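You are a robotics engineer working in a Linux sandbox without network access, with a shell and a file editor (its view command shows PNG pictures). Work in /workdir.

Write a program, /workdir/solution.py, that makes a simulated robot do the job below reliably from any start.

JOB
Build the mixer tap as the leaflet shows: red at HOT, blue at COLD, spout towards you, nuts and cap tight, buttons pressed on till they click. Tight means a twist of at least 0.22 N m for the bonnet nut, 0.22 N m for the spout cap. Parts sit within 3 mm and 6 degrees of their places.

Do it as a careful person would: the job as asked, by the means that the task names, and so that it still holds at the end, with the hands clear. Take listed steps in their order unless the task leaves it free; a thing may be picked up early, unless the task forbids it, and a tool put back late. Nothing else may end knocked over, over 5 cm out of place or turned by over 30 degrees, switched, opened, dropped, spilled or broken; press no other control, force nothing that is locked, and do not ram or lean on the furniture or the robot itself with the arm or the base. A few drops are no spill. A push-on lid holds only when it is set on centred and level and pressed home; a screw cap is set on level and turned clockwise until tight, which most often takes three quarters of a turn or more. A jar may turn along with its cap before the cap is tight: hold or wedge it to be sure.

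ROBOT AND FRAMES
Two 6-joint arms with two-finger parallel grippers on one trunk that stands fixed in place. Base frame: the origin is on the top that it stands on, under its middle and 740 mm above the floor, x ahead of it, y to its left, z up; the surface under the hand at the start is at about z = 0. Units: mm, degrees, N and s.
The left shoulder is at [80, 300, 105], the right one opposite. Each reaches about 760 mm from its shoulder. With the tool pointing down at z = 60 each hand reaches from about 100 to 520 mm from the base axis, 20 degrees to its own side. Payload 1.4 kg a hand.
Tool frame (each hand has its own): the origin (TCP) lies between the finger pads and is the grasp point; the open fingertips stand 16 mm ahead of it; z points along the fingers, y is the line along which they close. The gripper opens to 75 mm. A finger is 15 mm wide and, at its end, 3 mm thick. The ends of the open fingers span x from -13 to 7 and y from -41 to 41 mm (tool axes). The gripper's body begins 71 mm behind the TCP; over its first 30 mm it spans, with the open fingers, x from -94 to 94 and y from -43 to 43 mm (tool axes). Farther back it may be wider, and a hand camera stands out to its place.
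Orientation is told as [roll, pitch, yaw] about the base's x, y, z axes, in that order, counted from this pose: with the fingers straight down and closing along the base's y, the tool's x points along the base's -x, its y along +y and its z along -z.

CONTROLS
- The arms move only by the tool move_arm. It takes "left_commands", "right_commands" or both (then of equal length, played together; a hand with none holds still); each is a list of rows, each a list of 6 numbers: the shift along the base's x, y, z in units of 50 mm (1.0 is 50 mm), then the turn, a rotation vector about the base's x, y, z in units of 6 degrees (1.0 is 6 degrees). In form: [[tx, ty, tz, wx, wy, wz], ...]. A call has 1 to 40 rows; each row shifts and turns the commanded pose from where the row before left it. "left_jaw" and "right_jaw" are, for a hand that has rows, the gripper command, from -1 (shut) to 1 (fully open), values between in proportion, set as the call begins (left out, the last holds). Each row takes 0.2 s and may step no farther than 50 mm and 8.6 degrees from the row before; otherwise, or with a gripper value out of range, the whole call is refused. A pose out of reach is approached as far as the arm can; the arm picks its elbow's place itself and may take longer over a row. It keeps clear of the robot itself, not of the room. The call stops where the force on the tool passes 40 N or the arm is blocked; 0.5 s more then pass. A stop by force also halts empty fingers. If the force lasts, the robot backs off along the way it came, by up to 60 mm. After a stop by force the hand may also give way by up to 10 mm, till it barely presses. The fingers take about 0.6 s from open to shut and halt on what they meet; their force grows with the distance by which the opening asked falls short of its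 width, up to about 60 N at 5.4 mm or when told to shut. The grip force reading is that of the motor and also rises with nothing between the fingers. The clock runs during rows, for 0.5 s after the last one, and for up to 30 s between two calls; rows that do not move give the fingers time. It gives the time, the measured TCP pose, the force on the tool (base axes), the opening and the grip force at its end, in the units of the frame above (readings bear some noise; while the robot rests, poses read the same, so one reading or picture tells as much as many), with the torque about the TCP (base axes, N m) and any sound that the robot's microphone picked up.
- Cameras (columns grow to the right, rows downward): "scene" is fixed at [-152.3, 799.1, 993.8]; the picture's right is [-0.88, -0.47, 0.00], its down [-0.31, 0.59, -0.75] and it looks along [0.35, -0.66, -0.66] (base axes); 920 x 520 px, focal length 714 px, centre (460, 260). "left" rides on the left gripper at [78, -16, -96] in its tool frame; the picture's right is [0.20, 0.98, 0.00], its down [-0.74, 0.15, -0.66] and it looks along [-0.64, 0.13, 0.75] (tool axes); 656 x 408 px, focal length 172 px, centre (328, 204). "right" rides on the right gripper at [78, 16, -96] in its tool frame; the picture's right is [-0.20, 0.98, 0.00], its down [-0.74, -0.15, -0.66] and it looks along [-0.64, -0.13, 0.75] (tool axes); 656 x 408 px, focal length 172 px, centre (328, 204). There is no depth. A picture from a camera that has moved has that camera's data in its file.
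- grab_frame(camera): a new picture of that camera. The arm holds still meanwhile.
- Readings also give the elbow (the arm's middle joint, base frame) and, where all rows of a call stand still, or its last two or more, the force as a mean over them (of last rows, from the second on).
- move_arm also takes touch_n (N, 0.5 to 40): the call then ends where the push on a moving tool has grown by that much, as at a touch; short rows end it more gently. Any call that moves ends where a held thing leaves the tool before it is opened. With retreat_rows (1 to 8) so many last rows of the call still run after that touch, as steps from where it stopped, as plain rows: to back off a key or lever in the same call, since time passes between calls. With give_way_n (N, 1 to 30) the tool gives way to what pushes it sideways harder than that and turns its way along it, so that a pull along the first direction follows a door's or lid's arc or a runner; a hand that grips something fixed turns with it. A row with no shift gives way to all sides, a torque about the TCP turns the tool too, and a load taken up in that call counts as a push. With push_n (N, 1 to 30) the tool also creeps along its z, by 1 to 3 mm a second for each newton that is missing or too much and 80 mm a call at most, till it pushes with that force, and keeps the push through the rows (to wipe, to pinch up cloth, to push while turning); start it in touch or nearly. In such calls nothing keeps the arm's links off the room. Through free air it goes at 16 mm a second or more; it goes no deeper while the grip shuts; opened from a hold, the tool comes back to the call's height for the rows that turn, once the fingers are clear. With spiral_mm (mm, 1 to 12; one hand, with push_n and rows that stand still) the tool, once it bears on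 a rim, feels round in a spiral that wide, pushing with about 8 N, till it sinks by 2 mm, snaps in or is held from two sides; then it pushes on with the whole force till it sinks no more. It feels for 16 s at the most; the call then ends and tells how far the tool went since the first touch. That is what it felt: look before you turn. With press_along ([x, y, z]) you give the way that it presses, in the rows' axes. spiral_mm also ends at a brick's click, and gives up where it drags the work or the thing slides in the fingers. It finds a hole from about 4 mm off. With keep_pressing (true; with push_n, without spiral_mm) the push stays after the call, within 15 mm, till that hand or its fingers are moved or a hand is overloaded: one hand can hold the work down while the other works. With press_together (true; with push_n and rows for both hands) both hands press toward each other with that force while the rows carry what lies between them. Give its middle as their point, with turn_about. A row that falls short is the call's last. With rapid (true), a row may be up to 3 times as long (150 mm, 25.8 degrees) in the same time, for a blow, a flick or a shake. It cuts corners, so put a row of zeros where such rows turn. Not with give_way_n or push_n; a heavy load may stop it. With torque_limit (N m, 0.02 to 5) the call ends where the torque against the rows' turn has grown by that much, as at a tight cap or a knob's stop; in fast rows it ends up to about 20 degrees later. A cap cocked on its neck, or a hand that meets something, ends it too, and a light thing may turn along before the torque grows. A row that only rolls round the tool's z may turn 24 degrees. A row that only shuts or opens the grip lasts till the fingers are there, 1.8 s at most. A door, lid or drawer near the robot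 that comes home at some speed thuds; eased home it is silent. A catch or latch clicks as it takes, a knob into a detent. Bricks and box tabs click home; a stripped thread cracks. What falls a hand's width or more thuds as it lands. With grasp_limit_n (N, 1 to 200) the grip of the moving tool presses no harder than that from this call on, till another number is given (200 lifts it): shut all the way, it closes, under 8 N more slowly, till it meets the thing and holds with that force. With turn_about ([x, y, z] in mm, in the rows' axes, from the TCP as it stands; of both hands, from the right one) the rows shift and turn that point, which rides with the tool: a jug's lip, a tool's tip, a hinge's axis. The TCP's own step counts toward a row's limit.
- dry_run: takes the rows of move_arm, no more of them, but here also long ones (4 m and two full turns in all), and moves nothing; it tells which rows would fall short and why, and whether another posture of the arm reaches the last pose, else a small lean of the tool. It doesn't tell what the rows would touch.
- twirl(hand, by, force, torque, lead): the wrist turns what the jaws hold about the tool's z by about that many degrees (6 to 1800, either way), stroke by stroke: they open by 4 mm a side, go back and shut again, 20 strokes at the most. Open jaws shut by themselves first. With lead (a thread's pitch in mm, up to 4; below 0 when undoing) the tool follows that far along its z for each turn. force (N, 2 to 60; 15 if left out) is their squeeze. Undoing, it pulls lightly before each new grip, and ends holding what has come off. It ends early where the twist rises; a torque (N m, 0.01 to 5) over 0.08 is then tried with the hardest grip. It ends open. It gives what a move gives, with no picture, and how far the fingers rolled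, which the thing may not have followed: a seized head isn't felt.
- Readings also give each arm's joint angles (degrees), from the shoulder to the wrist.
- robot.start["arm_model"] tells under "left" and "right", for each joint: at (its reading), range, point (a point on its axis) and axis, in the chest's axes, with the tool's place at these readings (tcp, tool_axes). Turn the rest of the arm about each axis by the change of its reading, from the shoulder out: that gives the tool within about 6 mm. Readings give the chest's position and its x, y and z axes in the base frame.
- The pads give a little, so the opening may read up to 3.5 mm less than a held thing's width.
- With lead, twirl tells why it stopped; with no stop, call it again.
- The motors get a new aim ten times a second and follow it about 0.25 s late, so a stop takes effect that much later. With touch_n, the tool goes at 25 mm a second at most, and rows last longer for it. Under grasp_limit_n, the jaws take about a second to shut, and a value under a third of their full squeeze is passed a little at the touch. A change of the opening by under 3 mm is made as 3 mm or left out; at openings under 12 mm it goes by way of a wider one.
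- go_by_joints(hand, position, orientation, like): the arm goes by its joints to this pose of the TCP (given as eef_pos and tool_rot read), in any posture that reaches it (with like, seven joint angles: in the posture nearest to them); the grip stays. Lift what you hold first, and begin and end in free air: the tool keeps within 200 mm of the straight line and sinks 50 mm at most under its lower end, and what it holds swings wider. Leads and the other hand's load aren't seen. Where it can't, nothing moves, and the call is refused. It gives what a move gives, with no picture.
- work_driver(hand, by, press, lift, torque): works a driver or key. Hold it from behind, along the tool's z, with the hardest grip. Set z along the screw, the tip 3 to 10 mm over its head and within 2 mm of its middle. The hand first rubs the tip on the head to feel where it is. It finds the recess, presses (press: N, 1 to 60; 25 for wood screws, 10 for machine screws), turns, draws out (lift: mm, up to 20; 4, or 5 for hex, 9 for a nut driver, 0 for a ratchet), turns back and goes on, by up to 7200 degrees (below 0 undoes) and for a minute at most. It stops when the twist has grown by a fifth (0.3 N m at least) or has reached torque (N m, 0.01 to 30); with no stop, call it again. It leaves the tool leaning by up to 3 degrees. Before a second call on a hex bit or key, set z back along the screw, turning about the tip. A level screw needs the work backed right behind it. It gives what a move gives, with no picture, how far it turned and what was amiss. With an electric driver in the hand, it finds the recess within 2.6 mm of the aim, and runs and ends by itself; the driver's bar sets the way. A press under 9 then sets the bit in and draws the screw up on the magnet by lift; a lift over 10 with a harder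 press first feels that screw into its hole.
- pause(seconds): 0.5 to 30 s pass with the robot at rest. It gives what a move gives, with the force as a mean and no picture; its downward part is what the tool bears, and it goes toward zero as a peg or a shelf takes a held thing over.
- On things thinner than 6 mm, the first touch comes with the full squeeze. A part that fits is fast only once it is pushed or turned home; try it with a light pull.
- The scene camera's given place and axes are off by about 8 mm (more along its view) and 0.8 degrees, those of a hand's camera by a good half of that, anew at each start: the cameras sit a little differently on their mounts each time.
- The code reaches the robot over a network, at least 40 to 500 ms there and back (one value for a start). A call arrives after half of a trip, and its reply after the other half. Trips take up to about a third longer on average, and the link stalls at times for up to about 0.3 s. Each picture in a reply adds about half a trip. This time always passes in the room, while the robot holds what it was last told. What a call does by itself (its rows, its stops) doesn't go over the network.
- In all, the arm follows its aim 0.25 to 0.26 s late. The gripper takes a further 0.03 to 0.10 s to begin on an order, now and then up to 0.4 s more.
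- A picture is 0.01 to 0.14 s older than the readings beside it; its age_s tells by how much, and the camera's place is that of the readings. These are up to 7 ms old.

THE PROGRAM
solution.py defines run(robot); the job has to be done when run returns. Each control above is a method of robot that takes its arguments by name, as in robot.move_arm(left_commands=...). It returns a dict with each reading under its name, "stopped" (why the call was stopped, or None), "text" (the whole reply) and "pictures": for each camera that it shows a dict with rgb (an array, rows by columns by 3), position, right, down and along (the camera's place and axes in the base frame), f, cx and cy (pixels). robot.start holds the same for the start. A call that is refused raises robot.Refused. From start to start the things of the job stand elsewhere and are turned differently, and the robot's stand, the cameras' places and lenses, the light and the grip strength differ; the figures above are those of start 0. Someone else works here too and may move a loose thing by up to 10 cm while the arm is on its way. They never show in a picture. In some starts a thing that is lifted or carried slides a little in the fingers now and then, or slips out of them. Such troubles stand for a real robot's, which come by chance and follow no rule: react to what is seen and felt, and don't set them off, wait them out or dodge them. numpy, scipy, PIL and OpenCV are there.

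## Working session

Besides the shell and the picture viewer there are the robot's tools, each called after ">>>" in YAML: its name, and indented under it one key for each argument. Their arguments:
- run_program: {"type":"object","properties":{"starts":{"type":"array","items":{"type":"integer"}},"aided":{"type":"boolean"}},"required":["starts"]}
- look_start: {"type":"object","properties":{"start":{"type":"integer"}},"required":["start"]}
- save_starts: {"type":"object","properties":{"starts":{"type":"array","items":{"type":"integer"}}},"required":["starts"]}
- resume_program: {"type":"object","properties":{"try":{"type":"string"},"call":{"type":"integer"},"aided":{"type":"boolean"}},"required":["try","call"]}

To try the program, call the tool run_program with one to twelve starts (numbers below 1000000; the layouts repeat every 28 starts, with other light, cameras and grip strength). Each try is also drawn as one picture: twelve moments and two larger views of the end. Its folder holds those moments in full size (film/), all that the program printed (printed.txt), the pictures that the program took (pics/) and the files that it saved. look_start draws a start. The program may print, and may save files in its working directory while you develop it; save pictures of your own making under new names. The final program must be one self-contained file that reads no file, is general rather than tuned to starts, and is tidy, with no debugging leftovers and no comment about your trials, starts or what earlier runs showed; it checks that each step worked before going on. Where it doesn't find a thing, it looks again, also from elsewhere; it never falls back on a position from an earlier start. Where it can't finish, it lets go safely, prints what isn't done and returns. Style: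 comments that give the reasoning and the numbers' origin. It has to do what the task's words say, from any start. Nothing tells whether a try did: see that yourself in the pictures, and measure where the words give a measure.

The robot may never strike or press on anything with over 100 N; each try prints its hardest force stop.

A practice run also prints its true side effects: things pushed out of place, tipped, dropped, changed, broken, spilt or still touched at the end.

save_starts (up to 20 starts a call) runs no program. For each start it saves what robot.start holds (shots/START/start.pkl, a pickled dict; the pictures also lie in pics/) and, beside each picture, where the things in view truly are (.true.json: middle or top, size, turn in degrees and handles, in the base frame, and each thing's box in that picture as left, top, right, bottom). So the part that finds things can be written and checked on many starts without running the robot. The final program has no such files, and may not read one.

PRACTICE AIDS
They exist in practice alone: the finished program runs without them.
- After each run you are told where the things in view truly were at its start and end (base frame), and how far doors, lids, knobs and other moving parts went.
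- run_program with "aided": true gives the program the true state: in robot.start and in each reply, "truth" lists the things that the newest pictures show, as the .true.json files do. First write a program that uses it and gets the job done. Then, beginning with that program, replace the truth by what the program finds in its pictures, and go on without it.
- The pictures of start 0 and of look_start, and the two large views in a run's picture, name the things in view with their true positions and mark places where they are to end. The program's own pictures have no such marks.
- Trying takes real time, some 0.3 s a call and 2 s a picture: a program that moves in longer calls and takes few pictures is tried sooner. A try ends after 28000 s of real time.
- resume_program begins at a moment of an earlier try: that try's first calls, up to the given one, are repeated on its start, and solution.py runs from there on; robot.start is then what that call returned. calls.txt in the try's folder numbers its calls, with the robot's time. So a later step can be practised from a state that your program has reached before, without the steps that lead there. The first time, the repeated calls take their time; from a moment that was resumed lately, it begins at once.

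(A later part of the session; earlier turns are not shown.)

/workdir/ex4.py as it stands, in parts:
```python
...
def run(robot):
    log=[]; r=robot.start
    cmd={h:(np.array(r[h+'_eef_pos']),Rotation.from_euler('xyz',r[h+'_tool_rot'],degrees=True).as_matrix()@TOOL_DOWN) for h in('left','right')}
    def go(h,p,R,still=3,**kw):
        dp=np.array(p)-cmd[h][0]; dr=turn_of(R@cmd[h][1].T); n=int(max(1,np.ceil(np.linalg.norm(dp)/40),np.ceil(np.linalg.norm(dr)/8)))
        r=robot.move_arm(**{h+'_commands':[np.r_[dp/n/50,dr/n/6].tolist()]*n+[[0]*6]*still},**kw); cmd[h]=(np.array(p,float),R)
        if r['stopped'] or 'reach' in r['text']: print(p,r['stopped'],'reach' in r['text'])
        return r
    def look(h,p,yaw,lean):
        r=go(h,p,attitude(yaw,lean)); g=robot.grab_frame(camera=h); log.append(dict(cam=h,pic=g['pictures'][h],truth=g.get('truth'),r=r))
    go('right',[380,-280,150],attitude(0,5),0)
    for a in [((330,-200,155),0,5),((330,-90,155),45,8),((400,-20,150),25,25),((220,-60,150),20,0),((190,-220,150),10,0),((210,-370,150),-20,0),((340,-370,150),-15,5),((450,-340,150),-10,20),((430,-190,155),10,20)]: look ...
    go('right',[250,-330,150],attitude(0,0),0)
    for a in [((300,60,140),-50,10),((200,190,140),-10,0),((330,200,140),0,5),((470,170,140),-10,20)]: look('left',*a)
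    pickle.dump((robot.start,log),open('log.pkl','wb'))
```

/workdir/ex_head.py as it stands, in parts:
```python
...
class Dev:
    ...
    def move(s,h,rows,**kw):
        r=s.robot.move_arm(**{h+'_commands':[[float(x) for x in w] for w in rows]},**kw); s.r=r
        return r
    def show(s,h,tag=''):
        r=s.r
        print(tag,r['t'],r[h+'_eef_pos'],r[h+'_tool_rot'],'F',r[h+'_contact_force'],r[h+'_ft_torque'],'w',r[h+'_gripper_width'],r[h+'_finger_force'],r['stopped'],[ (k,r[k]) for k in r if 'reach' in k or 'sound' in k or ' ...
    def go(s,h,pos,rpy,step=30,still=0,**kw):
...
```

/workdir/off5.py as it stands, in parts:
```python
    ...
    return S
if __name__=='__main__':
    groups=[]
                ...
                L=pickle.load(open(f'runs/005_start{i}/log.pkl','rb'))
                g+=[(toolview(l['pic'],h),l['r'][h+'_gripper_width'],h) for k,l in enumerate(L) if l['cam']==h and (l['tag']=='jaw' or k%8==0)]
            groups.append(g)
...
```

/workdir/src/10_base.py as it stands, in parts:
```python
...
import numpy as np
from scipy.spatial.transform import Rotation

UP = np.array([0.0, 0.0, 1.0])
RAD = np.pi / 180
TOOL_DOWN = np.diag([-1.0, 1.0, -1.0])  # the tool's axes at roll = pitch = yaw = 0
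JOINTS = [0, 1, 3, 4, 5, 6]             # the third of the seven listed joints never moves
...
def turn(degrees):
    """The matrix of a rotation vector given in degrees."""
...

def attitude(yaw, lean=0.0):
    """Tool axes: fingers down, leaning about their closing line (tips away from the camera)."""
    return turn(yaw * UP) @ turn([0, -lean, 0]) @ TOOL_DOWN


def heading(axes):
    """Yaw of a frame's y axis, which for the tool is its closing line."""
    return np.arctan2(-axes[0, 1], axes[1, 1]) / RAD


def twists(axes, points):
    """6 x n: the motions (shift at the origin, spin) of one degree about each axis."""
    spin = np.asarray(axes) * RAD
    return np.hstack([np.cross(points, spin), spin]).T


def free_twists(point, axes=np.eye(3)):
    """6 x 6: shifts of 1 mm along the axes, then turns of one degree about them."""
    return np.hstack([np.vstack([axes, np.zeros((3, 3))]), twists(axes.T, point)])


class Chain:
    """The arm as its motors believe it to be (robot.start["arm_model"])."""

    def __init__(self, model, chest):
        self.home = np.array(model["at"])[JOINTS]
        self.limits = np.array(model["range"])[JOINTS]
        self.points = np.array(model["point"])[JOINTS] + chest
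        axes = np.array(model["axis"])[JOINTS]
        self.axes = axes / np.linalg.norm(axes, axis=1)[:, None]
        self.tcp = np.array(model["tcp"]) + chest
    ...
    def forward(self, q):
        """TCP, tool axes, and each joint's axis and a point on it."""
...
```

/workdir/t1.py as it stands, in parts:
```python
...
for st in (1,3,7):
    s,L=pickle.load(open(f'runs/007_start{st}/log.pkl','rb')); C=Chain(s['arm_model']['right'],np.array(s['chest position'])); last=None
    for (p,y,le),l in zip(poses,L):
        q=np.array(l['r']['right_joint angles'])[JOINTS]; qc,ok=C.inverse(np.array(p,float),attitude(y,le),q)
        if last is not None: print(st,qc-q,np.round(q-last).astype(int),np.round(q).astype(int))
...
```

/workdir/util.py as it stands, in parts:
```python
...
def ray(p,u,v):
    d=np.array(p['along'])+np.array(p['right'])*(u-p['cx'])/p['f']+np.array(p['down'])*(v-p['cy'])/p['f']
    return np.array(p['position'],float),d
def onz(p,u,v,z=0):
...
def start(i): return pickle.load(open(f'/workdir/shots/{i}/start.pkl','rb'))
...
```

View /workdir/v/a.png

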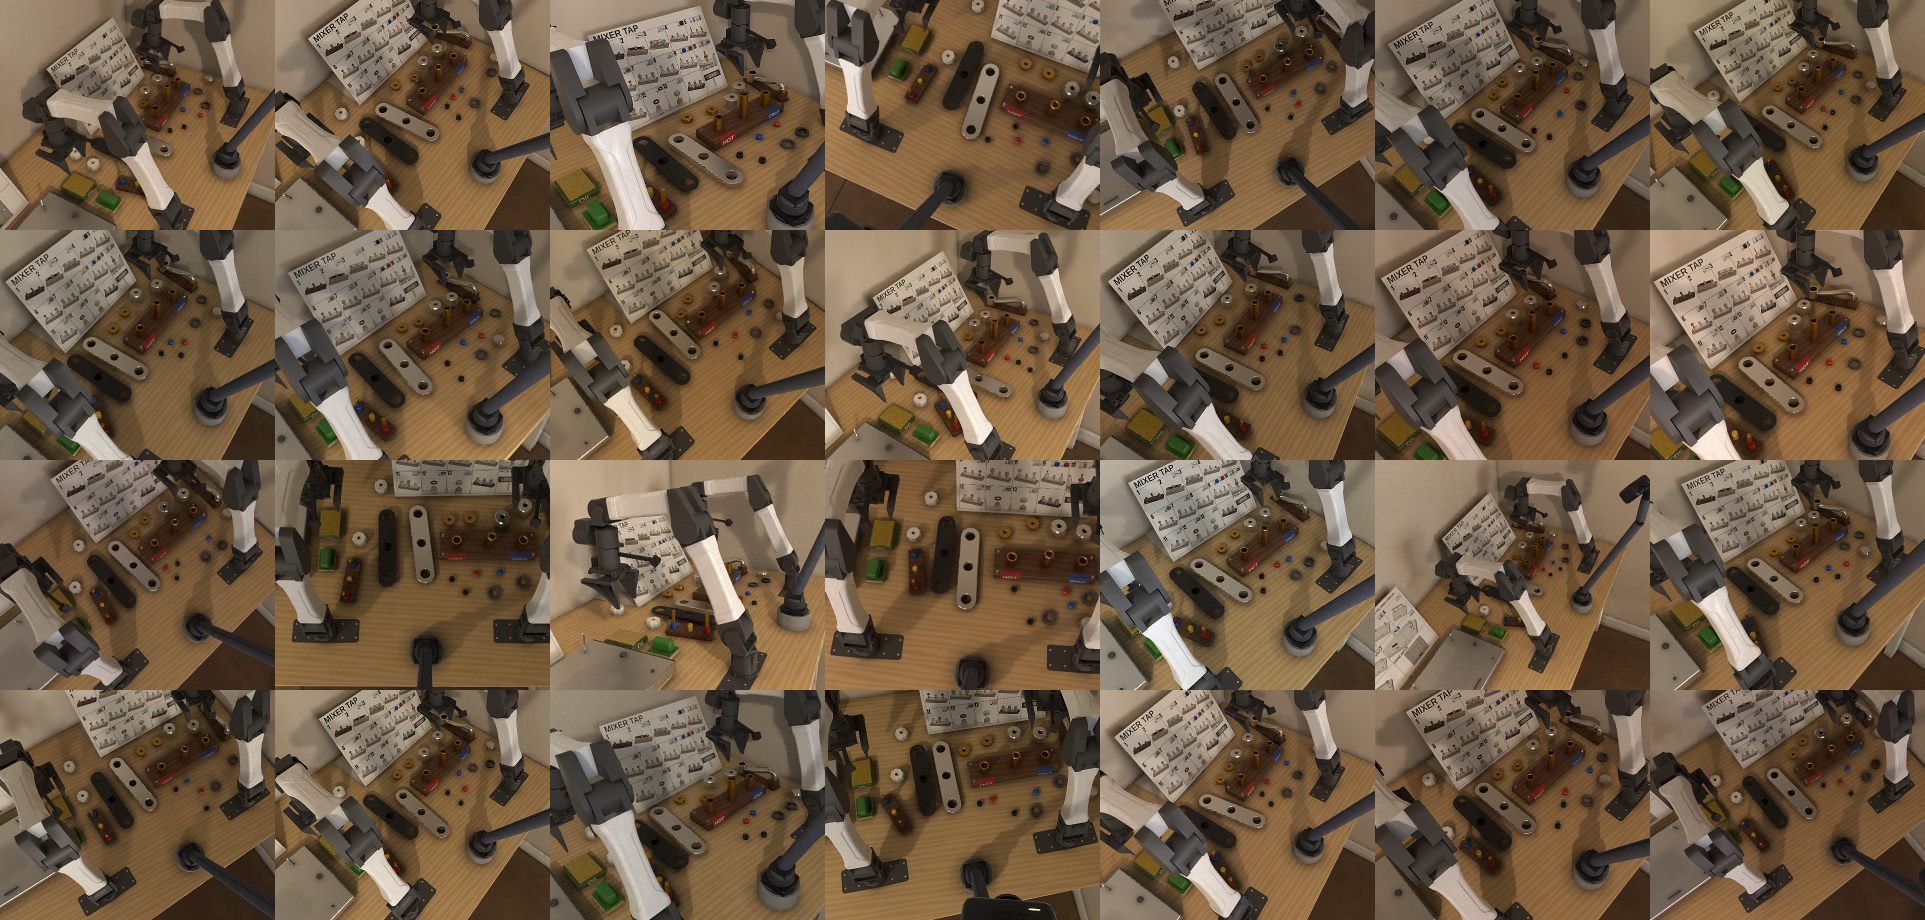

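```bash
cd /workdir && sed -i 's/^from scipy.spatial.transform import Rotation/from scipy.spatial import ConvexHull\nfrom scipy.spatial.transform import Rotation/' src/10_base.py && cat > src/20_shapes.py <<'E'


# ---------------------------------------------------------------------------- shapes

class Solid:
    """A convex lump that hides what lies behind it and stands in the hand's way."""

    def __init__(self, corners):
        self.corners = np.array(corners, float)
        self.planes = np.unique(ConvexHull(self.corners).equations.round(4), axis=0)
        self.middle = self.corners.mean(0)
        self.radius = np.linalg.norm(self.corners - self.middle, axis=1).max()

    def hides(self, points, eye, grow):
        """Which lines of sight pass through the lump when it is grown by so many mm."""
        rays, aim = eye - points, self.middle - eye
        miss = aim @ aim - (rays @ aim) ** 2 / (rays * rays).sum(1)
        near = np.flatnonzero(miss < (self.radius + 3) ** 2)
        hidden = np.zeros(len(points), bool)
        if len(near):
            normals = self.planes[:, :3].T
            slope = rays[near] @ normals + 1e-9
            cut = (grow - self.planes[:, 3] - points[near] @ normals) / slope
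            enter = np.where(slope < 0, cut, 0).max(1)
            hidden[near] = np.maximum(enter, 0) < np.where(slope > 0, cut, 1).min(1)
        return hidden


def circle(radius, z, x=0.0, y=0.0, count=16, arc=(0, 360)):
    angles = (arc[0] + (arc[1] - arc[0]) * (np.arange(count) + 0.5) / count) * RAD
    return np.c_[x + radius * np.cos(angles), y + radius * np.sin(angles), np.full(count, z)]


class Shape:
    """A thing's edges, solids and colours in its own frame, z up from its foot.

    Edges of one patch number lie close together, so that a small error of the camera's
    pose shifts them in the picture as one; patch -1 serves only for the last, fine fit."""

    def __init__(self):
        self.marks = np.zeros((0, 7))  # point, tangent and patch of each edge sample
        self.rods, self.solids, self.skin = [], [], []

    def mark(self, points, tangents, patch):
        rows = np.c_[points, np.broadcast_to(tangents, points.shape), np.full(len(points), patch)]
        self.marks = np.vstack([self.marks, rows])
        return self

    def line(self, a, b, patch=-1, step=5):
        a, b = np.array(a, float), np.array(b, float)
        length = np.linalg.norm(b - a)
        shares = np.linspace(0, 1, max(3, round(length / step)) + 2)[1:-1, None]
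        return self.mark(a + (b - a) * shares, (b - a) / length, patch)

    def rim(self, radius, z, x=0.0, y=0.0, patch=0, arc=(0, 360)):
        count = max(4, round((6 + 1.5 * round(radius)) * (arc[1] - arc[0]) / 360))
        points = circle(radius, z, x, y, count, arc)
        return self.mark(points, np.cross(UP, points - (x, y, z)) / radius, patch)

    def rod(self, a, b, radius, end_radius=None, patch=0, outline=True):
        """A cylinder or cone; where its outline lies depends on the eye."""
        a, b = np.array(a, float), np.array(b, float)
        end_radius = end_radius or radius
        if outline:
            self.rods.append((a, b, radius, end_radius, patch))
        ring = circle(1, 0) @ aligning(UP, b - a).T
        return self.solid(np.vstack([a + radius * ring, b + end_radius * ring]))

    def drum(self, radius, foot, top, top_radius=None, x=0.0, y=0.0, patch=0, outline=True):
        return self.rod((x, y, foot), (x, y, top), radius, top_radius, patch, outline)

    def solid(self, corners):
        self.solids.append(Solid(corners))
        return self

    def box(self, xs, ys, zs):
        return self.solid([(x, y, z) for x in xs for y in ys for z in zs])

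    def paint(self, colour, points):
        self.skin.append((colour, np.array(points, float)))
        return self

    def edges(self, eye):
        """The edge samples as seen from a point of the thing's frame, hidden ones too."""
        found = [self.marks]
        for a, b, radius, end_radius, patch in self.rods:
            length = np.linalg.norm(b - a)
            axis = (b - a) / length
            level = (eye - a) @ axis
            out = eye - a - level * axis
            gap = np.linalg.norm(out) + 1e-6
            cos = np.clip((radius + (end_radius - radius) * level / length) / gap, -1, 1)
            shares = np.linspace(0, 1, max(2, round(length / 4)) + 2)[1:-1, None]
            for sin in np.sqrt(1 - cos * cos) * np.array([-1, 1]):
                side = (cos * out + sin * np.cross(axis, out)) / gap
                along = b - a + (end_radius - radius) * side
                steady = np.r_[along / np.linalg.norm(along), patch]
                found.append(np.c_[a + radius * side + shares * along,
                                   np.tile(steady, (len(shares), 1))])
        return np.vstack(found)


def hand_shape(side, opening):
    """The gripper in its tool frame, measured in its own camera's pictures.

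    Each finger is a wedge with a straight side towards the camera. The two differ a little,
    and the left gripper is the mirror image of the right one."""
    shape = Shape()
    for sign, (back_low, back_high), shoulder in ((-1, (-11.6, -46.9), (5.1, 24.0, -67.0)),
                                                  (1, (-15.1, -39.4), (7.0, 25.1, -59.0))):
        def at(x, out, z):
            return x, side * sign * (opening / 2 + out), z
        ridge = [at(7.5, 1.4, 15), at(7.2, 6.7, -13.2), at(6.1, 23.0, -49.1), at(*shoulder)]
        for a, b in zip(ridge, ridge[1:]):
            shape.line(a, b, patch=0 if sign < 0 else 1, step=3)
        shape.line(at(5.7, 0.3, 15.5), at(5.7, 2.3, 15.5), patch=0 if sign < 0 else 1)
        shape.line(at(back_low, 0, 8), at(back_high, 0, -40), patch=0 if sign < 0 else 1)
        back = [at(back_low, 0, 8), at(back_high, 0, -40), at(back_high, 8, -40)]
        tip = [at(x, out, 15.5) for x in (-7, 6.5) for out in (0, 2)]
        shape.solid(tip + back[:1] + ridge[:2] + [at(7, 0, -13), at(-27, 0, -13), at(-27, 4, -13)])
        shape.solid(ridge[1:] + back[1:] + [at(7, 0, -13), at(-27, 0, -13), at(-27, 4, -13),
                                            at(7, 0, -68), at(-70, 0, -68), at(-70, 20, -68)])
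    return shape.box((-94, 5), (-70, 70), (-220, -68))
E
cat >> src/10_base.py <<'E'
E
python3 - <<'E'
s=open('/workdir/src/10_base.py').read()
s=s.replace('''def attitude(yaw''','''def aligning(a, b):
    """The least rotation that takes the direction a to the direction b."""
    axis = np.cross(a, b)
    size = np.linalg.norm(axis)
    angle = np.arctan2(size, np.dot(a, b)) / RAD
    return turn(axis / size * angle if size > 1e-9 else [angle, 0, 0])


def attitude(yaw''')
open('/workdir/src/10_base.py','w').write(s)
E
cat > src/30_vision.py <<'E'


# ---------------------------------------------------------------------------- seeing

def sample(image, uv):
    """Bilinear look-up at the pixel positions uv (two leading axes), zero outside."""
    return cv2.remap(image, uv.astype(np.float32), None, cv2.INTER_LINEAR)


class Thing:
    """A shape with a pose: in the base frame or, while it is held, in its hand's tool frame."""

    def __init__(self, name, shape, slots):
        self.name, self.shape, self.slots = name, shape, slots
        self.p, self.R, self.hand = None, np.eye(3), None
        self.loose = True      # someone may move it, and it may slip
        self.support = None    # share of its edges that the last picture showed, if in view

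    def pose(self):
        if self.hand is None:
            return self.p, self.R
        return self.hand.p + self.hand.R @ self.p, self.hand.R @ self.R


class Model:
    """How far an arm's readings are from the truth; the pictures teach it."""
    OFFSET, SLACK, SAG = slice(0, 6), slice(6, 12), slice(12, 18)
    SHIFT, TILT, MOUNT = slice(18, 21), slice(21, 23), slice(23, 29)
    # Spreads in mm and degrees, from fitting camera poses to pictures of known things.
    # Slack is the part of a joint's error that changes from move to move.
    PLAY = np.array([0.1, 0.12, 0.12, 0.25, 0.25, 0.25])
    SPREAD = np.r_[1, 1, 1.5, 2.5, 2.5, 2.5, PLAY, 0, 1, 1, 2, 2, 0, 7, 5, 4, 0.7, 1.2,
                   4, 4, 4, 0.6, 0.6, 0.6]

    def __init__(self, scene, start, name):
        self.name, self.side = name, 1 if name == "right" else -1
        self.chain = Chain(start["arm_model"][name], np.array(start["chest position"]))
        self.errors, self.slots = np.zeros(len(self.SPREAD)), scene.reserve(self.SPREAD)
        self.fingers = scene.add(name + " fingers", None)
        self.fingers.p, self.fingers.hand, self.fingers.loose = np.zeros(3), self, False
        self.note(start)
        picture = start["pictures"][name]
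        p, R = self.read
        self.lens = (np.array(picture["position"]) - p) @ R, R.T @ camera_axes(picture)
        self.last_seen = self.q
        scene.hands.append(self)

    def note(self, reply):
        """Takes over a reply's readings."""
        angles = Rotation.from_euler("xyz", reply[self.name + "_tool_rot"], degrees=True)
        self.read = np.array(reply[self.name + "_eef_pos"]), angles.as_matrix() @ TOOL_DOWN
        listed = np.array(reply[self.name + "_joint angles"])[JOINTS]
        self.q = self.chain.inverse(*self.read, listed)[0]
        self.opening = reply[self.name + "_gripper_width"]
        self.force = np.array(reply[self.name + "_contact_force"])
        self.locate()

    def bent(self, q):
        """What to add to the joint readings q, and the levers of the hand's weight."""
        p, R, axes, points = self.chain.forward(q)
        levers = (np.cross(UP, p - 110 * R[:, 2] - points) * axes).sum(1) / 300
        e = self.errors
        return e[self.OFFSET] + e[self.SLACK] + e[self.SAG] * levers, levers

    def stand(self):
        """The turn and shift that take the arm's own frame to the world."""
        tilt, foot = turn(np.r_[self.errors[self.TILT], 0]), self.chain.points[0]
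        return tilt, foot - tilt @ foot + self.errors[self.SHIFT]

    def locate(self):
        """Works out the tool's true pose, and the motion that each error gives it."""
        bend, levers = self.bent(self.q)
        p, R, axes, points = self.chain.forward(self.q + bend)
        tilt, shift = self.stand()
        self.p, self.R = tilt @ p + shift, tilt @ R
        joints = twists(axes, points + shift)
        self.motions = np.hstack([joints, joints, joints * levers,
                                  free_twists(self.chain.points[0])[:, :5], np.zeros((6, 6))])

    def camera(self):
        mount = self.errors[self.MOUNT]
        return self.p + self.R @ (self.lens[0] + mount[:3]), self.R @ turn(mount[3:]) @ self.lens[1]


def camera_axes(picture):
    rough = np.array([picture["right"], picture["down"], picture["along"]]).T
    return Rotation.from_matrix(rough).as_matrix()


class View:
    """A hand camera's picture, prepared for finding edges."""

    def __init__(self, hand, picture):
        self.hand, self.rgb, self.focal = hand, picture["rgb"], picture["f"]
        self.centre = np.array([picture["cx"], picture["cy"]]) - 0.5
        R = camera_axes(picture) @ hand.lens[1].T
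        self.q = hand.chain.inverse(np.array(picture["position"]) - R @ hand.lens[0], R, hand.q)[0]
        self.opening = hand.opening
        # Brightness and two colour differences, scaled to a common exposure.
        rgb = cv2.GaussianBlur(self.rgb.astype(np.float32), (0, 0), 0.7)
        rgb *= 150 / np.percentile(rgb[::4, ::4].mean(2), 80)
        self.image = cv2.transform(rgb, np.array([[1 / 3] * 3, [1.5, -1.5, 0], [0, 1.5, -1.5]]))
        # The edges' direction as a doubled angle, so that dark-to-light equals light-to-dark;
        # slopes well over 5 grey levels a pixel, twice the wood's grain, all count alike.
        smooth = cv2.GaussianBlur(self.image, (0, 0), 0.6)
        gx, gy = cv2.Sobel(smooth, -1, 1, 0) / 8, cv2.Sobel(smooth, -1, 0, 1) / 8
        xx, yy, xy = (gx * gx).sum(2), (gy * gy).sum(2), (gx * gy).sum(2)
        self.grain = np.dstack([xx - yy, 2 * xy]) / (xx + yy + 25)[..., None]

    def project(self, points):
        local = (points - self.eye) @ self.axes
        return local[..., :2] / np.maximum(local[..., 2:], 1) * self.focal + self.centre

    def normals(self, points, tangents):
        """Where edge samples fall in the picture, and the edges' normals there."""
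        uv = self.project(points)
        along = self.project(points + 0.2 * tangents) - uv
        along /= np.linalg.norm(along, axis=-1, keepdims=True) + 1e-9
        return uv, along[..., ::-1] * (1, -1)

    def pulls(self, points, normals):
        """n x 6: pixels that points move along the normals for a motion (shift, spin)."""
        local = (points - self.eye) @ self.axes
        outward = (normals * local[:, :2]).sum(1) / local[:, 2]
        pull = np.c_[normals, -outward] * (self.focal / local[:, 2:]) @ self.axes.T
        return np.hstack([pull, np.cross(points, pull)])

    def inside(self, points, border=4):
        uv = self.project(points)
        ahead = (points - self.eye) @ self.axes[:, 2] > 25
        return ahead & (np.abs(uv - self.centre) < self.centre - border).all(-1)

    def agreement(self, uv, normals):
        """From -1 to 1: how well the picture has edges with these normals at uv."""
        grain = sample(self.grain, uv)
        return (grain[..., 0] * (normals[..., 0] ** 2 - normals[..., 1] ** 2)
                + grain[..., 1] * 2 * normals[..., 0] * normals[..., 1])

    def nearest_edges(self, uv, normals, reach):
        """Pixels along each normal to the nearest clear edge, and a trust in it from 0 to 1."""
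        steps = np.arange(-reach - 1.5, reach + 1.6, 0.5)
        profile = sample(self.image, uv[:, None] + steps[:, None] * normals[:, None])
        slope = np.linalg.norm(profile[:, 2:] - profile[:, :-2], axis=2)
        slope, steps = (slope[:, :-2] + 2 * slope[:, 1:-1] + slope[:, 2:]) / 4, steps[3:-3]
        before, here, after = slope[:, :-2], slope[:, 1:-1], slope[:, 2:]
        merit = ((here >= before) & (here > after)) * np.minimum(here, 15)
        merit = merit * np.exp(-0.5 * (steps / (0.6 * reach)) ** 2)
        best = np.arange(len(uv)), merit.argmax(1)
        a, b, c = before[best], here[best], after[best]
        fine = np.clip(0.5 * (a - c) / np.minimum(a - 2 * b + c, -1e-6), -0.5, 0.5)
        return steps[best[1]] + 0.5 * fine, (merit[best] > 0) * np.clip((b - 2) / 5, 0, 1)


class Scene:
    """All poses and both arms' errors, with their joint uncertainty: a Kalman filter.

    Each picture is explained by the edges of the things that are known. That finds the
    camera, and so the fingers, among the things to some tenths of a millimetre, where the
    readings alone are off by a centimetre."""

    def __init__(self):
        self.cov = np.zeros((0, 0))
        self.things, self.hands = [], []

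    def reserve(self, spread):
        first = len(self.cov)
        self.cov = np.pad(self.cov, (0, len(spread)))
        slots = slice(first, len(self.cov))
        self.loosen(slots, spread)
        return slots

    def loosen(self, slots, spread):
        self.cov[slots, slots] += np.diag(np.square(spread, dtype=float))

    def add(self, name, shape):
        self.things.append(Thing(name, shape, self.reserve(np.zeros(6))))
        return self.things[-1]

    def put(self, thing, p, R, spread, hand=None):
        """Gives a thing a fresh pose; the spread is in mm along, then degrees about, the axes."""
        thing.p, thing.R, thing.hand = np.array(p, float), R, hand
        self.cov[thing.slots], self.cov[:, thing.slots] = 0, 0
        self.loosen(thing.slots, spread)

    def pin(self, thing):
        """Lets a fixed thing define the frame from now on."""
        rows = self.cov[thing.slots]
        self.cov -= rows.T @ np.linalg.solve(rows[:, thing.slots] + 1e-6 * np.eye(6), rows)

    def known(self):
        return [thing for thing in self.things if thing.p is not None]

    def apply(self, step):
        for hand in self.hands:
            hand.errors += step[hand.slots]
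            hand.locate()
        for thing in self.known():
            thing.p = thing.p + step[thing.slots][:3]
            thing.R = turn(step[thing.slots][3:]) @ thing.R

    def motions(self, thing, view):
        """6 x state: how each unknown moves the thing against the camera."""
        motions, hand = np.zeros((6, len(self.cov))), view.hand
        motions[:, thing.slots] = free_twists(thing.pose()[0], hand.R if thing.hand else np.eye(3))
        if thing.hand is None:
            motions[:, hand.slots] = -hand.motions
        motions[:, hand.slots][:, hand.MOUNT] = -free_twists(view.eye, hand.R)
        return motions

    def hidden(self, points, view, things, owners=None):
        hidden = ~view.inside(points)
        for number, thing in enumerate(things):
            p, R = thing.pose()
            local, eye = (points - p) @ R, (view.eye - p) @ R
            # A thing's own edges lie on its solids; others keep a pixel or so from its outline.
            grow = np.full((len(points), 1), 0.6)
            if owners is not None:
                grow[owners == number] = -0.6
            for solid in thing.shape.solids:
                hidden |= solid.hides(local, eye, -0.6 if thing.hand is None else grow)
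        return hidden

    def in_sight(self, view):
        """The edge samples that the camera should see, by thing, in the thing's frame."""
        things = [t for t in self.known() if t.hand in (None, view.hand)]
        marks, points = [], []
        for thing in things:
            p, R = thing.pose()
            marks.append(thing.shape.edges((view.eye - p) @ R))
            points.append(marks[-1][:, :3] @ R.T + p)
        owners = np.concatenate([np.full(len(m), k) for k, m in enumerate(marks)])
        shown = ~self.hidden(np.vstack(points), view, things, owners)
        sight = {thing: marks[k][shown[owners == k]] for k, thing in enumerate(things)}
        if view.opening < 30 or any(t.hand and t.loose for t in things):
            del sight[view.hand.fingers]  # they cover each other, and bend on what they hold
        return {thing: marks for thing, marks in sight.items() if len(marks) >= 6}

    @staticmethod
    def drawn(thing, marks, view):
        p, R = thing.pose()
        points = marks[:, :3] @ R.T + p
        return (points, *view.normals(points, marks[:, 3:6] @ R.T))

    def patches(self, view, sight):
        """For each patch: its thing, its shift by the unknowns, and the shifts that match it."""
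        found = []
        for thing, marks in sight.items():
            points, uv, normals = self.drawn(thing, marks, view)
            motions = self.motions(thing, view)
            for patch in np.unique(marks[marks[:, 6] >= 0, 6]):
                mine = marks[:, 6] == patch
                if mine.sum() < 6:
                    continue
                middle = points[mine].mean(0)
                shift = view.pulls(np.array([middle, middle]), np.eye(2)) @ motions
                reach = int(np.clip(3.5 * np.sqrt(np.trace(shift @ self.cov @ shift.T)), 4, 36))
                steps = np.arange(-reach, reach + 1.0)
                grid = np.stack(np.meshgrid(steps, steps), -1).reshape(-1, 2)
                score = view.agreement(grid[:, None] + uv[mine], normals[mine]).mean(1)
                square = score.reshape(len(steps), -1)
                peaks = np.flatnonzero(square == cv2.dilate(square, np.ones((5, 5))))
                peaks = peaks[np.argsort(-score[peaks])[:10]]
                # Samples closer than 4 pixels repeat each other; clutter alone scores about 0.25.
                count = min(mine.sum() * view.focal / np.linalg.norm(middle - view.eye), mine.sum(), 40)
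                spread = 0.6 * np.linalg.inv(normals[mine].T @ normals[mine] / mine.sum() + 0.005 * np.eye(2))
                found.append((thing, shift, grid[peaks], (score[peaks] - 0.25) * count, spread))
        return sorted(found, key=lambda patch: -patch[3][0])

    def match(self, view, sight):
        """The correction that best explains where the patches are, and the things it shows.

        A beam search: each patch that is matched narrows where the others may be."""
        patches = self.patches(view, sight)
        if not patches:
            return np.zeros(len(self.cov)), set()
        shifts = np.vstack([patch[1] for patch in patches])
        joint = shifts @ self.cov @ shifts.T
        for k, patch in enumerate(patches):
            joint[2 * k:2 * k + 2, 2 * k:2 * k + 2] += patch[4]
        beam = [(0.0, np.zeros(len(joint)), joint, {})]
        for k, (_, _, peaks, worth, spread) in enumerate(patches):
            pair, grown = slice(2 * k, 2 * k + 2), list(beam)
            for score, mean, cov, picks in beam:
                inverse, off = np.linalg.inv(cov[pair, pair]), peaks - mean[pair]
                gain = (worth - 0.5 * ((off @ inverse) * off).sum(1)
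                        + 0.5 * np.log(np.linalg.det(inverse @ spread)))
                lever = cov[:, pair] @ inverse
                for j in np.flatnonzero(gain > (-4 if len(picks) < 2 else 0))[:4]:
                    grown.append((score + gain[j], mean + lever @ off[j], cov - lever @ cov[pair],
                                  {**picks, k: peaks[j]}))
            beam = sorted(grown, key=lambda guess: -guess[0])[:16]
        picks = beam[0][3]
        if not picks:
            return np.zeros(len(self.cov)), set()
        rows = np.array([(2 * k, 2 * k + 1) for k in picks]).ravel()
        weights = np.linalg.solve(joint[np.ix_(rows, rows)], np.concatenate(list(picks.values())))
        return self.cov @ shifts[rows].T @ weights, {patches[k][0] for k in picks}

    def evidence(self, view, sight, reach):
        """Information matrix and vector that the edges give on the unknowns."""
        matrix, vector = np.zeros_like(self.cov), np.zeros(len(self.cov))
        for thing, marks in sight.items():
            points, uv, normals = self.drawn(thing, marks, view)
            off, trust = view.nearest_edges(uv, normals, reach)
            pulls = view.pulls(points, normals)
            weight = trust / (1 + (off / (0.3 * reach)) ** 2) / 0.5 ** 2  # half a pixel a sample
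            own, pull = (pulls.T * weight) @ pulls, (pulls.T * weight) @ off
            # Light and blur move all of a thing's edges alike, however many samples there are:
            # by about 0.2 pixels across the view, and in depth as if it were that much larger.
            middle = points.mean(0)
            depth = np.linalg.norm(middle - view.eye)
            size = np.linalg.norm(points - middle, axis=1).mean()
            blur = 0.2 * depth / view.focal
            common = free_twists(middle, aligning(UP, middle - view.eye)) * blur
            common *= np.r_[1, 1, max(1, depth / size / 2), np.full(3, 1 / size / RAD)]
            damp = np.linalg.inv(np.eye(6) + own @ common @ common.T)
            motions = self.motions(thing, view)
            matrix += motions.T @ damp @ own @ motions
            vector += motions.T @ damp @ pull
        return matrix, vector

    def absorb(self, view):
        """Fits the scene to a picture and notes how well each thing in view showed."""
        hand = view.hand
        kept = np.exp(-np.abs(view.q - hand.last_seen).sum() / 40)  # slack changes as joints turn
        slack = np.arange(len(self.cov))[hand.slots][hand.SLACK]
        hand.errors[hand.SLACK] *= kept
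        self.cov[slack] *= kept
        self.cov[:, slack] *= kept
        self.cov[slack, slack] += hand.PLAY ** 2 * (1.2 - kept ** 2)
        hand.q = hand.last_seen = view.q
        hand.fingers.shape = hand_shape(hand.side, view.opening)

        def shift(step):
            self.apply(step)
            view.eye, view.axes = hand.camera()

        shift(np.zeros(len(self.cov)))
        total, matched = self.match(view, self.in_sight(view))
        shift(total)
        view.sight = self.in_sight(view)
        used = {thing: marks for thing, marks in view.sight.items() if thing in matched}
        for reach in (3, 2.5, 2, 2, 1.5, 1.5):
            matrix, vector = self.evidence(view, used, reach)
            gain = self.cov @ np.linalg.inv(np.eye(len(total)) + matrix @ self.cov)
            step = gain @ (vector + matrix @ total) - total
            shift(step)
            total = total + step
        self.cov = (gain + gain.T) / 2
        for thing in self.things:
            thing.support = None
        for thing, marks in view.sight.items():
            _, uv, normals = self.drawn(thing, marks, view)
            off, trust = view.nearest_edges(uv, normals, 1.5)
            along = view.agreement(uv[None], normals[None])[0]
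            thing.support = np.mean((np.abs(off) < 0.9) & (trust > 0.3) & (along > 0.1))
E
cat > dev.py <<'E'
from util import *
import glob,time
for f in sorted(glob.glob('/workdir/src/[0-9]*.py')): exec(compile(open(f).read(),f,'exec'))
def overlay(view,sc=2,box=None,dots=True):
    im=cv2.resize(view.rgb,None,fx=sc,fy=sc,interpolation=cv2.INTER_CUBIC); im=(255*(im/255)**0.75).astype(np.uint8)
    for th,m in view.sight.items():
        if not dots: break
        _,uv,n=Scene.drawn(th,m,view); off,tr=view.nearest_edges(uv,n,1.5)
        for (u,w),ok in zip((uv+.5)*sc-.5,(np.abs(off)<.9)&(tr>.3)):
            cv2.circle(im,(int(round(u*8)),int(round(w*8))),6,(0,255,0) if ok else (255,0,255),-1,cv2.LINE_AA,3)
    if box is not None:
        u,w,a,b=box; im=np.pad(im,((400,400),(400,400),(0,0))); u=int(np.clip(u*sc,0,656*sc))+400; w=int(np.clip(w*sc,0,408*sc))+400; im=im[w-b:w+b,u-a:u+a]
    return np.ascontiguousarray(im[::-1,::-1])
E
cat > t2.py <<'E'
from dev import *
import sys
G=pickle.load(open('ba.pkl','rb'))[0]; print({k:round(v,2) for k,v in G.items()})
# zoomed crops of parts for modelling
s,L=pickle.load(open('runs/007_start7/log.pkl','rb'))
grid([(255*(cv2.resize(L[i]['pic']['rgb'][::-1,::-1][y:y+170,x:x+250],None,fx=3,fy=3,interpolation=cv2.INTER_CUBIC)/255)**0.7).astype(np.uint8) for i,x,y in [(7,330,220),(8,400,190),(11,170,238),(2,400,238)]],2,'v/a.png')
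E
python3 t2.py
```

```text
{'ring_ro': np.float64(20.62), 'ring_ri': np.float64(13.91), 'seat_ro': np.float64(9.31), 'seat_ri': np.float64(3.94), 'nut_ro': np.float64(18.49), 'nut_ri': np.float64(4.7), 'bell_rb': np.float64(26.0), 'bell_rt': np.float64(21.51), 'bell_ri': np.float64(6.9), 'but_r': np.float64(9.89), 'but_rt': np.float64(8.0), 'knob_ri': np.float64(5.57), 'bz': np.float64(30.41), 'sy': np.float64(99.99), 'sro': np.float64(14.4), 'sri': np.float64(9.4), 'sz': np.float64(73.63), 'mro': np.float64(13.07), 'mri': np.float64(8.75), 'mz': np.float64(106.99), 'lx0': np.float64(-40.24), 'lx1': np.float64(-29.22), 'ly0': np.float64(69.79), 'ly1': np.float64(130.27), 'scx': np.float64(31.0), 'scy': np.float64(138.97), 'scr': np.float64(4.4), 'bx': np.float64(41.39), 'by': np.float64(148.31), 'bx2': np.float64(40.99), 'cy': 0.0, 'cf': 1.0, 'X0': np.float64(322.92), 'Y0': np.float64(-190.14), 'A0': np.float64(0.04), 'X2': np.float64(323.08), 'Y2': np.float64(-190.09), 'A2': np.float64(-0.05)}
```

View /workdir/v/a.png

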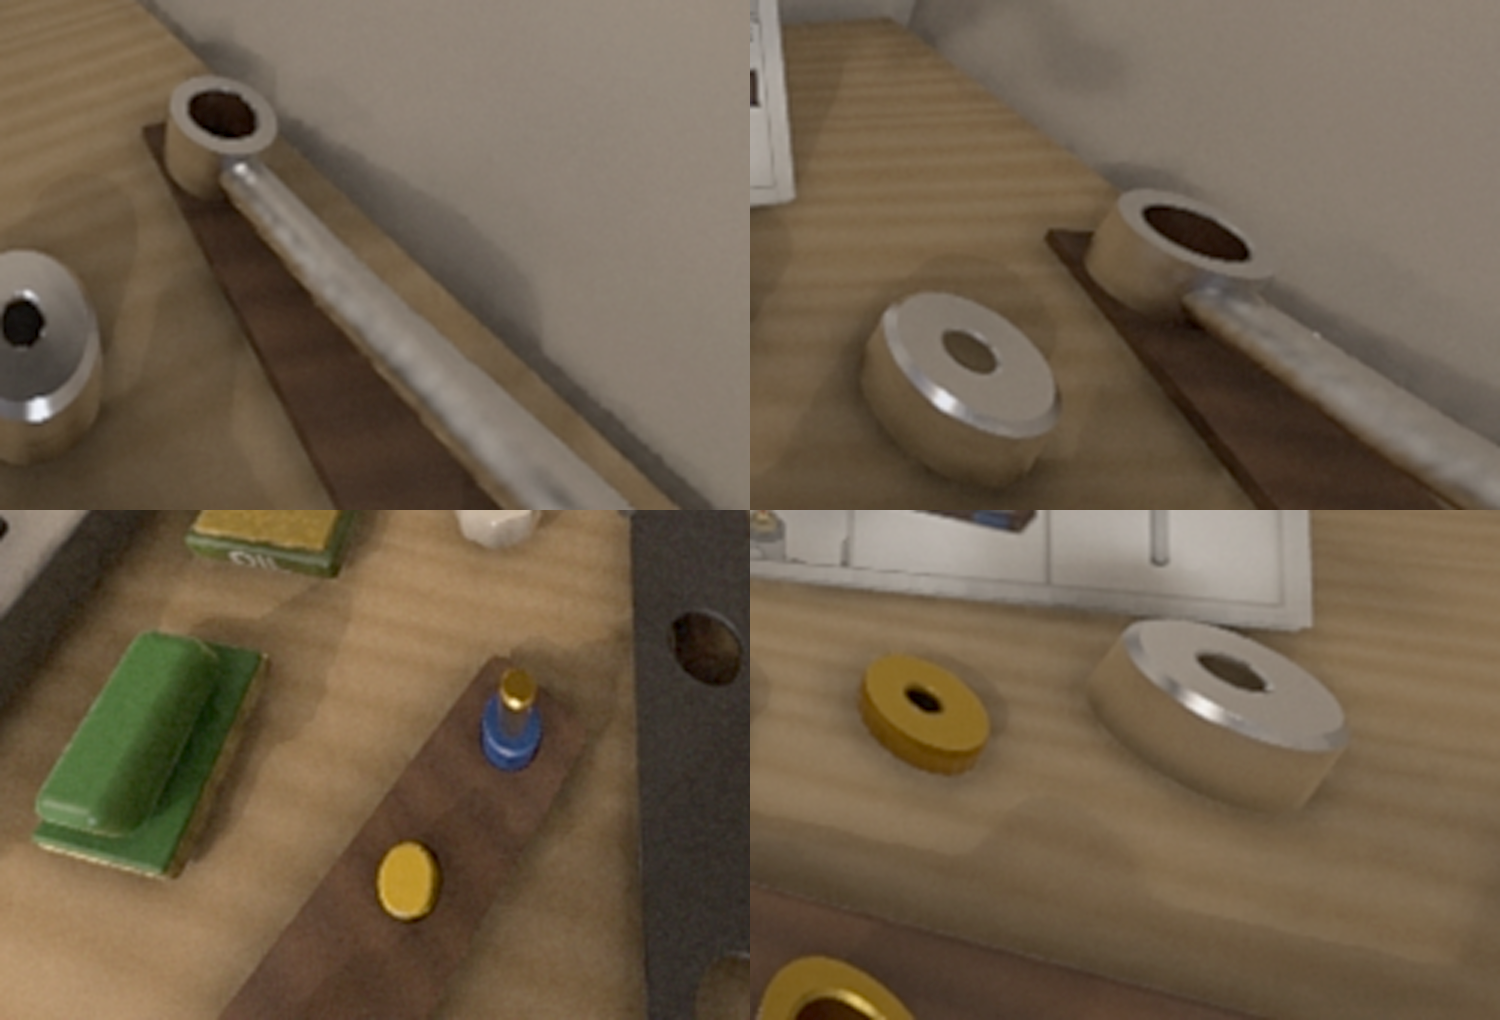

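```bash
cd /workdir && cat > src/25_parts.py <<'E'


# The parts' dimensions were measured by fitting these edges to calibrated pictures.
BOARD, SIDE_TOP, MIDDLE_TOP, PITCH = F(30.4), F(73.6), F(107.0), 100.0


def strip(xs, ys, z, counts=(2, 6)):
    return [(x, y, z) for x in np.linspace(*xs, counts[0]) for y in np.linspace(*ys, counts[1])]


def body_shape():
    """The board with its three posts: HOT at +y, the front at -x."""
    shape, wide, long = Shape(), F(41.2), F(148.3)
    shape.box((-wide, wide), (-long, long), (0, BOARD))
    shape.line((wide, -long, BOARD), (wide, long, BOARD), step=10)
    shape.line((-wide, -long, 0), (-wide, long, 0), step=10)
    outer = F(13.1)
    shape.rim(outer, MIDDLE_TOP).rim(F(8.8), MIDDLE_TOP).drum(F(13.1), BOARD, MIDDLE_TOP, patch=-1)
    near, far, inner, outer = F(-40.2), F(-29.2), F(69.8), F(130.3)
    for patch, sign, colour in ((1, 1, "red"), (4, -1, "blue")):
        y = sign * PITCH
        shape.rim(F(14.4), SIDE_TOP, 0, y, patch).rim(F(9.4), SIDE_TOP, 0, y, patch)
        shape.drum(F(14.4), BOARD, SIDE_TOP, y=y, patch=patch)
        label = [(near, sign * inner, BOARD), (far, sign * inner, BOARD),
                 (far, sign * outer, BOARD), (near, sign * outer, BOARD)]
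        for a, b in zip(label, label[1:] + label[:1]):
            shape.line(a, b, patch + 1, step=4)
        shape.rim(F(4.4), BOARD, -31, sign * 139, patch + 1).rim(F(4.4), BOARD, 31, sign * 139, patch + 2)
        shape.line((-wide, sign * long, BOARD), (wide, sign * long, BOARD), patch + 2)
        shape.paint(colour, strip((-38, -32), (sign * 76, sign * 124), BOARD))
    return shape.paint("teak", strip((-20, 30), (-55, 55), BOARD))


def plate_shape(colour, half, top, rim, holes):
    """A strip with round ends and a hole for each post."""
    shape = Shape()
    for patch, y in enumerate((0, PITCH, -PITCH)):
        shape.rim(holes[patch > 0], top, 0, y, patch)
    for patch, sign in ((1, 1), (2, -1)):
        shape.rim(rim, top, 0, sign * (half - rim), patch, arc=(90 - 90 * sign, 270 - 90 * sign))
        shape.line((sign * rim, -PITCH, top), (sign * rim, PITCH, top))
    shape.solid(np.vstack([circle(rim, z, 0, y) for z in (0, top) for y in (half - rim, rim - half)]))
    return shape.paint(colour, strip((-18, 18), (28, 72), top) + strip((-18, 18), (-28, -72), top))


def round_shape(colour, radius, top, rim, hole=None, foot=True):
    """An upright cylinder whose top face has the radius rim, and perhaps a hole."""
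    shape = Shape().rim(rim, top).drum(radius, 0, top - max(0, radius - rim), outline=top > 12)
    if foot:
        shape.rim(radius, 0)
    if hole:
        shape.rim(hole, top)
    return shape.paint(colour, circle((rim + (hole or 0)) / 2, top, count=10))


def cartridge_shape(colour):
    top, stem, shoulder = 65, F(4.0), F(38.0)
    shape = Shape().drum(F(9.3), 0, F(30.0)).rim(F(9.3), 0).rim(F(9.3), F(30.0))
    shape.drum(stem, shoulder, top).rim(F(4.0), top).rim(F(7.5), shoulder)
    return shape.paint(colour, circle(7, 30, count=10)).paint("brass", circle(1.5, top - 3, count=4))


def spout_shape():
    """The hub stands at the origin; the tube runs along -x, where it is to point."""
    top = F(40.0)
    shape = Shape().rim(F(20.5), top).rim(F(14.0), top).drum(F(20.5), 0, top)
    knee, tube = (F(-125.0), 0, F(55.0)), F(9.0)
    shape.rod((-22, 0, F(30.0)), knee, tube, patch=1)
    shape.paint("pale", np.linspace((-30, 0, 40), (-125, 0, 63), 10))
    return shape.paint("pale", circle(17, top, count=8))


def holder_shape():
    wide, long, top = F(18.0), F(70.0), F(22.0)
    shape = Shape().box((-wide, wide), (-long, long), (0, top))
    for patch, sign in ((0, 1), (1, -1)):
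        shape.line((-wide, sign * long, top), (wide, sign * long, top), patch)
        shape.line((wide, 0, top), (wide, sign * long, top), patch)
        shape.line((-wide, 0, top), (-wide, sign * long, top), patch)
    return shape.paint("teak", strip((-13, 13), (-64, 64), top, (2, 10)))


SHAPES = {
    "body": body_shape(),
    "base plate": plate_shape("dark", F(128.0), 5, F(27.5), (F(15.0), F(16.0))),
    "deck cover": plate_shape("pale", F(128.0), 16, F(27.0), (F(15.0), F(16.0))),
    "valve seat": round_shape("dark", F(9.3), 10, F(9.3), F(3.9)),
    "hot cartridge": cartridge_shape("red"),
    "cold cartridge": cartridge_shape("blue"),
    "bonnet nut": round_shape("brass", F(19.0), 14, F(18.5), F(4.7)),
    "bell cover": round_shape("pale", F(26.0), 33, F(21.5), F(6.9)),
    "tap knob": round_shape("pale", F(21.0), 24, F(20.0), F(5.6)),
    "hot button": round_shape("red", F(9.9), 12, F(9.0)),
    "cold button": round_shape("blue", F(9.9), 12, F(9.0)),
    "diverter": round_shape("brass", F(7.5), 29, F(7.0)),
    "bearing ring": round_shape("dark", F(20.6), 8, F(20.6), F(13.9)),
    "spout": spout_shape(),
    "spout cap": round_shape("pale", F(23.0), 22, F(20.0)),
    "holder": holder_shape(),
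}
E
sed -i 's/^import glob,time/import glob,time\nF=lambda x:x/' dev.py
cat > t2.py <<'E'
from dev import *
import sys
np.set_printoptions(precision=2)
def rz(a): return turn(a*UP)
def survey(st,show=()):
    s,L=pickle.load(open(f'runs/007_start{st}/log.pkl','rb'))
    sc=Scene(); H={h:Model(sc,s,h) for h in('right','left')}
    body=sc.add('body',SHAPES['body']); sc.put(body,(323,-190,0),np.eye(3),(10,10,0,0,0,5))
    views=[]
    for i,l in enumerate(L):
        h=H[l['cam']]; h.note(l['r']); t0=time.time(); v=View(h,l['pic']); sc.absorb(v); views.append(v)
        if show: print(i,round(time.time()-t0,2),{t.name:round(t.support,2) for t in v.sight},h.errors[6:12])
    print(st,body.p,heading(body.R)); 
    for h in H.values(): print(h.errors[:6],h.errors[12:])
    return sc,H,views,L
if __name__=='__main__':
    sc,H,V,L=survey(1,True)
    grid([overlay(V[i],1.5) for i in (0,1,3,9)],2,'v/a.png')
E
python3 t2.py
```

```text
Traceback (most recent call last):
  File "/workdir/t2.py", line 17, in <module>
    sc,H,V,L=survey(1,True)
             ~~~~~~^^^^^^^^
  File "/workdir/t2.py", line 11, in survey
    h=H[l['cam']]; h.note(l['r']); t0=time.time(); v=View(h,l['pic']); sc.absorb(v); views.append(v)
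                                                                       ~~~~~~~~~^^^
  File "/workdir/src/30_vision.py", line 339, in absorb
    total, matched = self.match(view, self.in_sight(view))
                                      ~~~~~~~~~~~~~^^^^^^
  File "/workdir/src/30_vision.py", line 232, in in_sight
    shown = ~self.hidden(np.vstack(points), view, things, owners)
             ~~~~~~~~~~~^^^^^^^^^^^^^^^^^^^^^^^^^^^^^^^^^^^^^^^^^
  File "/workdir/src/30_vision.py", line 220, in hidden
    hidden |= solid.hides(local, eye, -0.6 if thing.hand is None else grow)
              ~~~~~~~~~~~^^^^^^^^^^^^^^^^^^^^^^^^^^^^^^^^^^^^^^^^^^^^^^^^^^
  File "/workdir/src/20_shapes.py", line 23, in hides
    cut = (grow - self.planes[:, 3] - points[near] @ normals) / slope
           ~~~~~~~~~~~~~~~~~~~~~~~~~^~~~~~~~~~~~~~~~~~~~~~~~
ValueError: operands could not be broadcast together with shapes (518,11) (24,11) 
```

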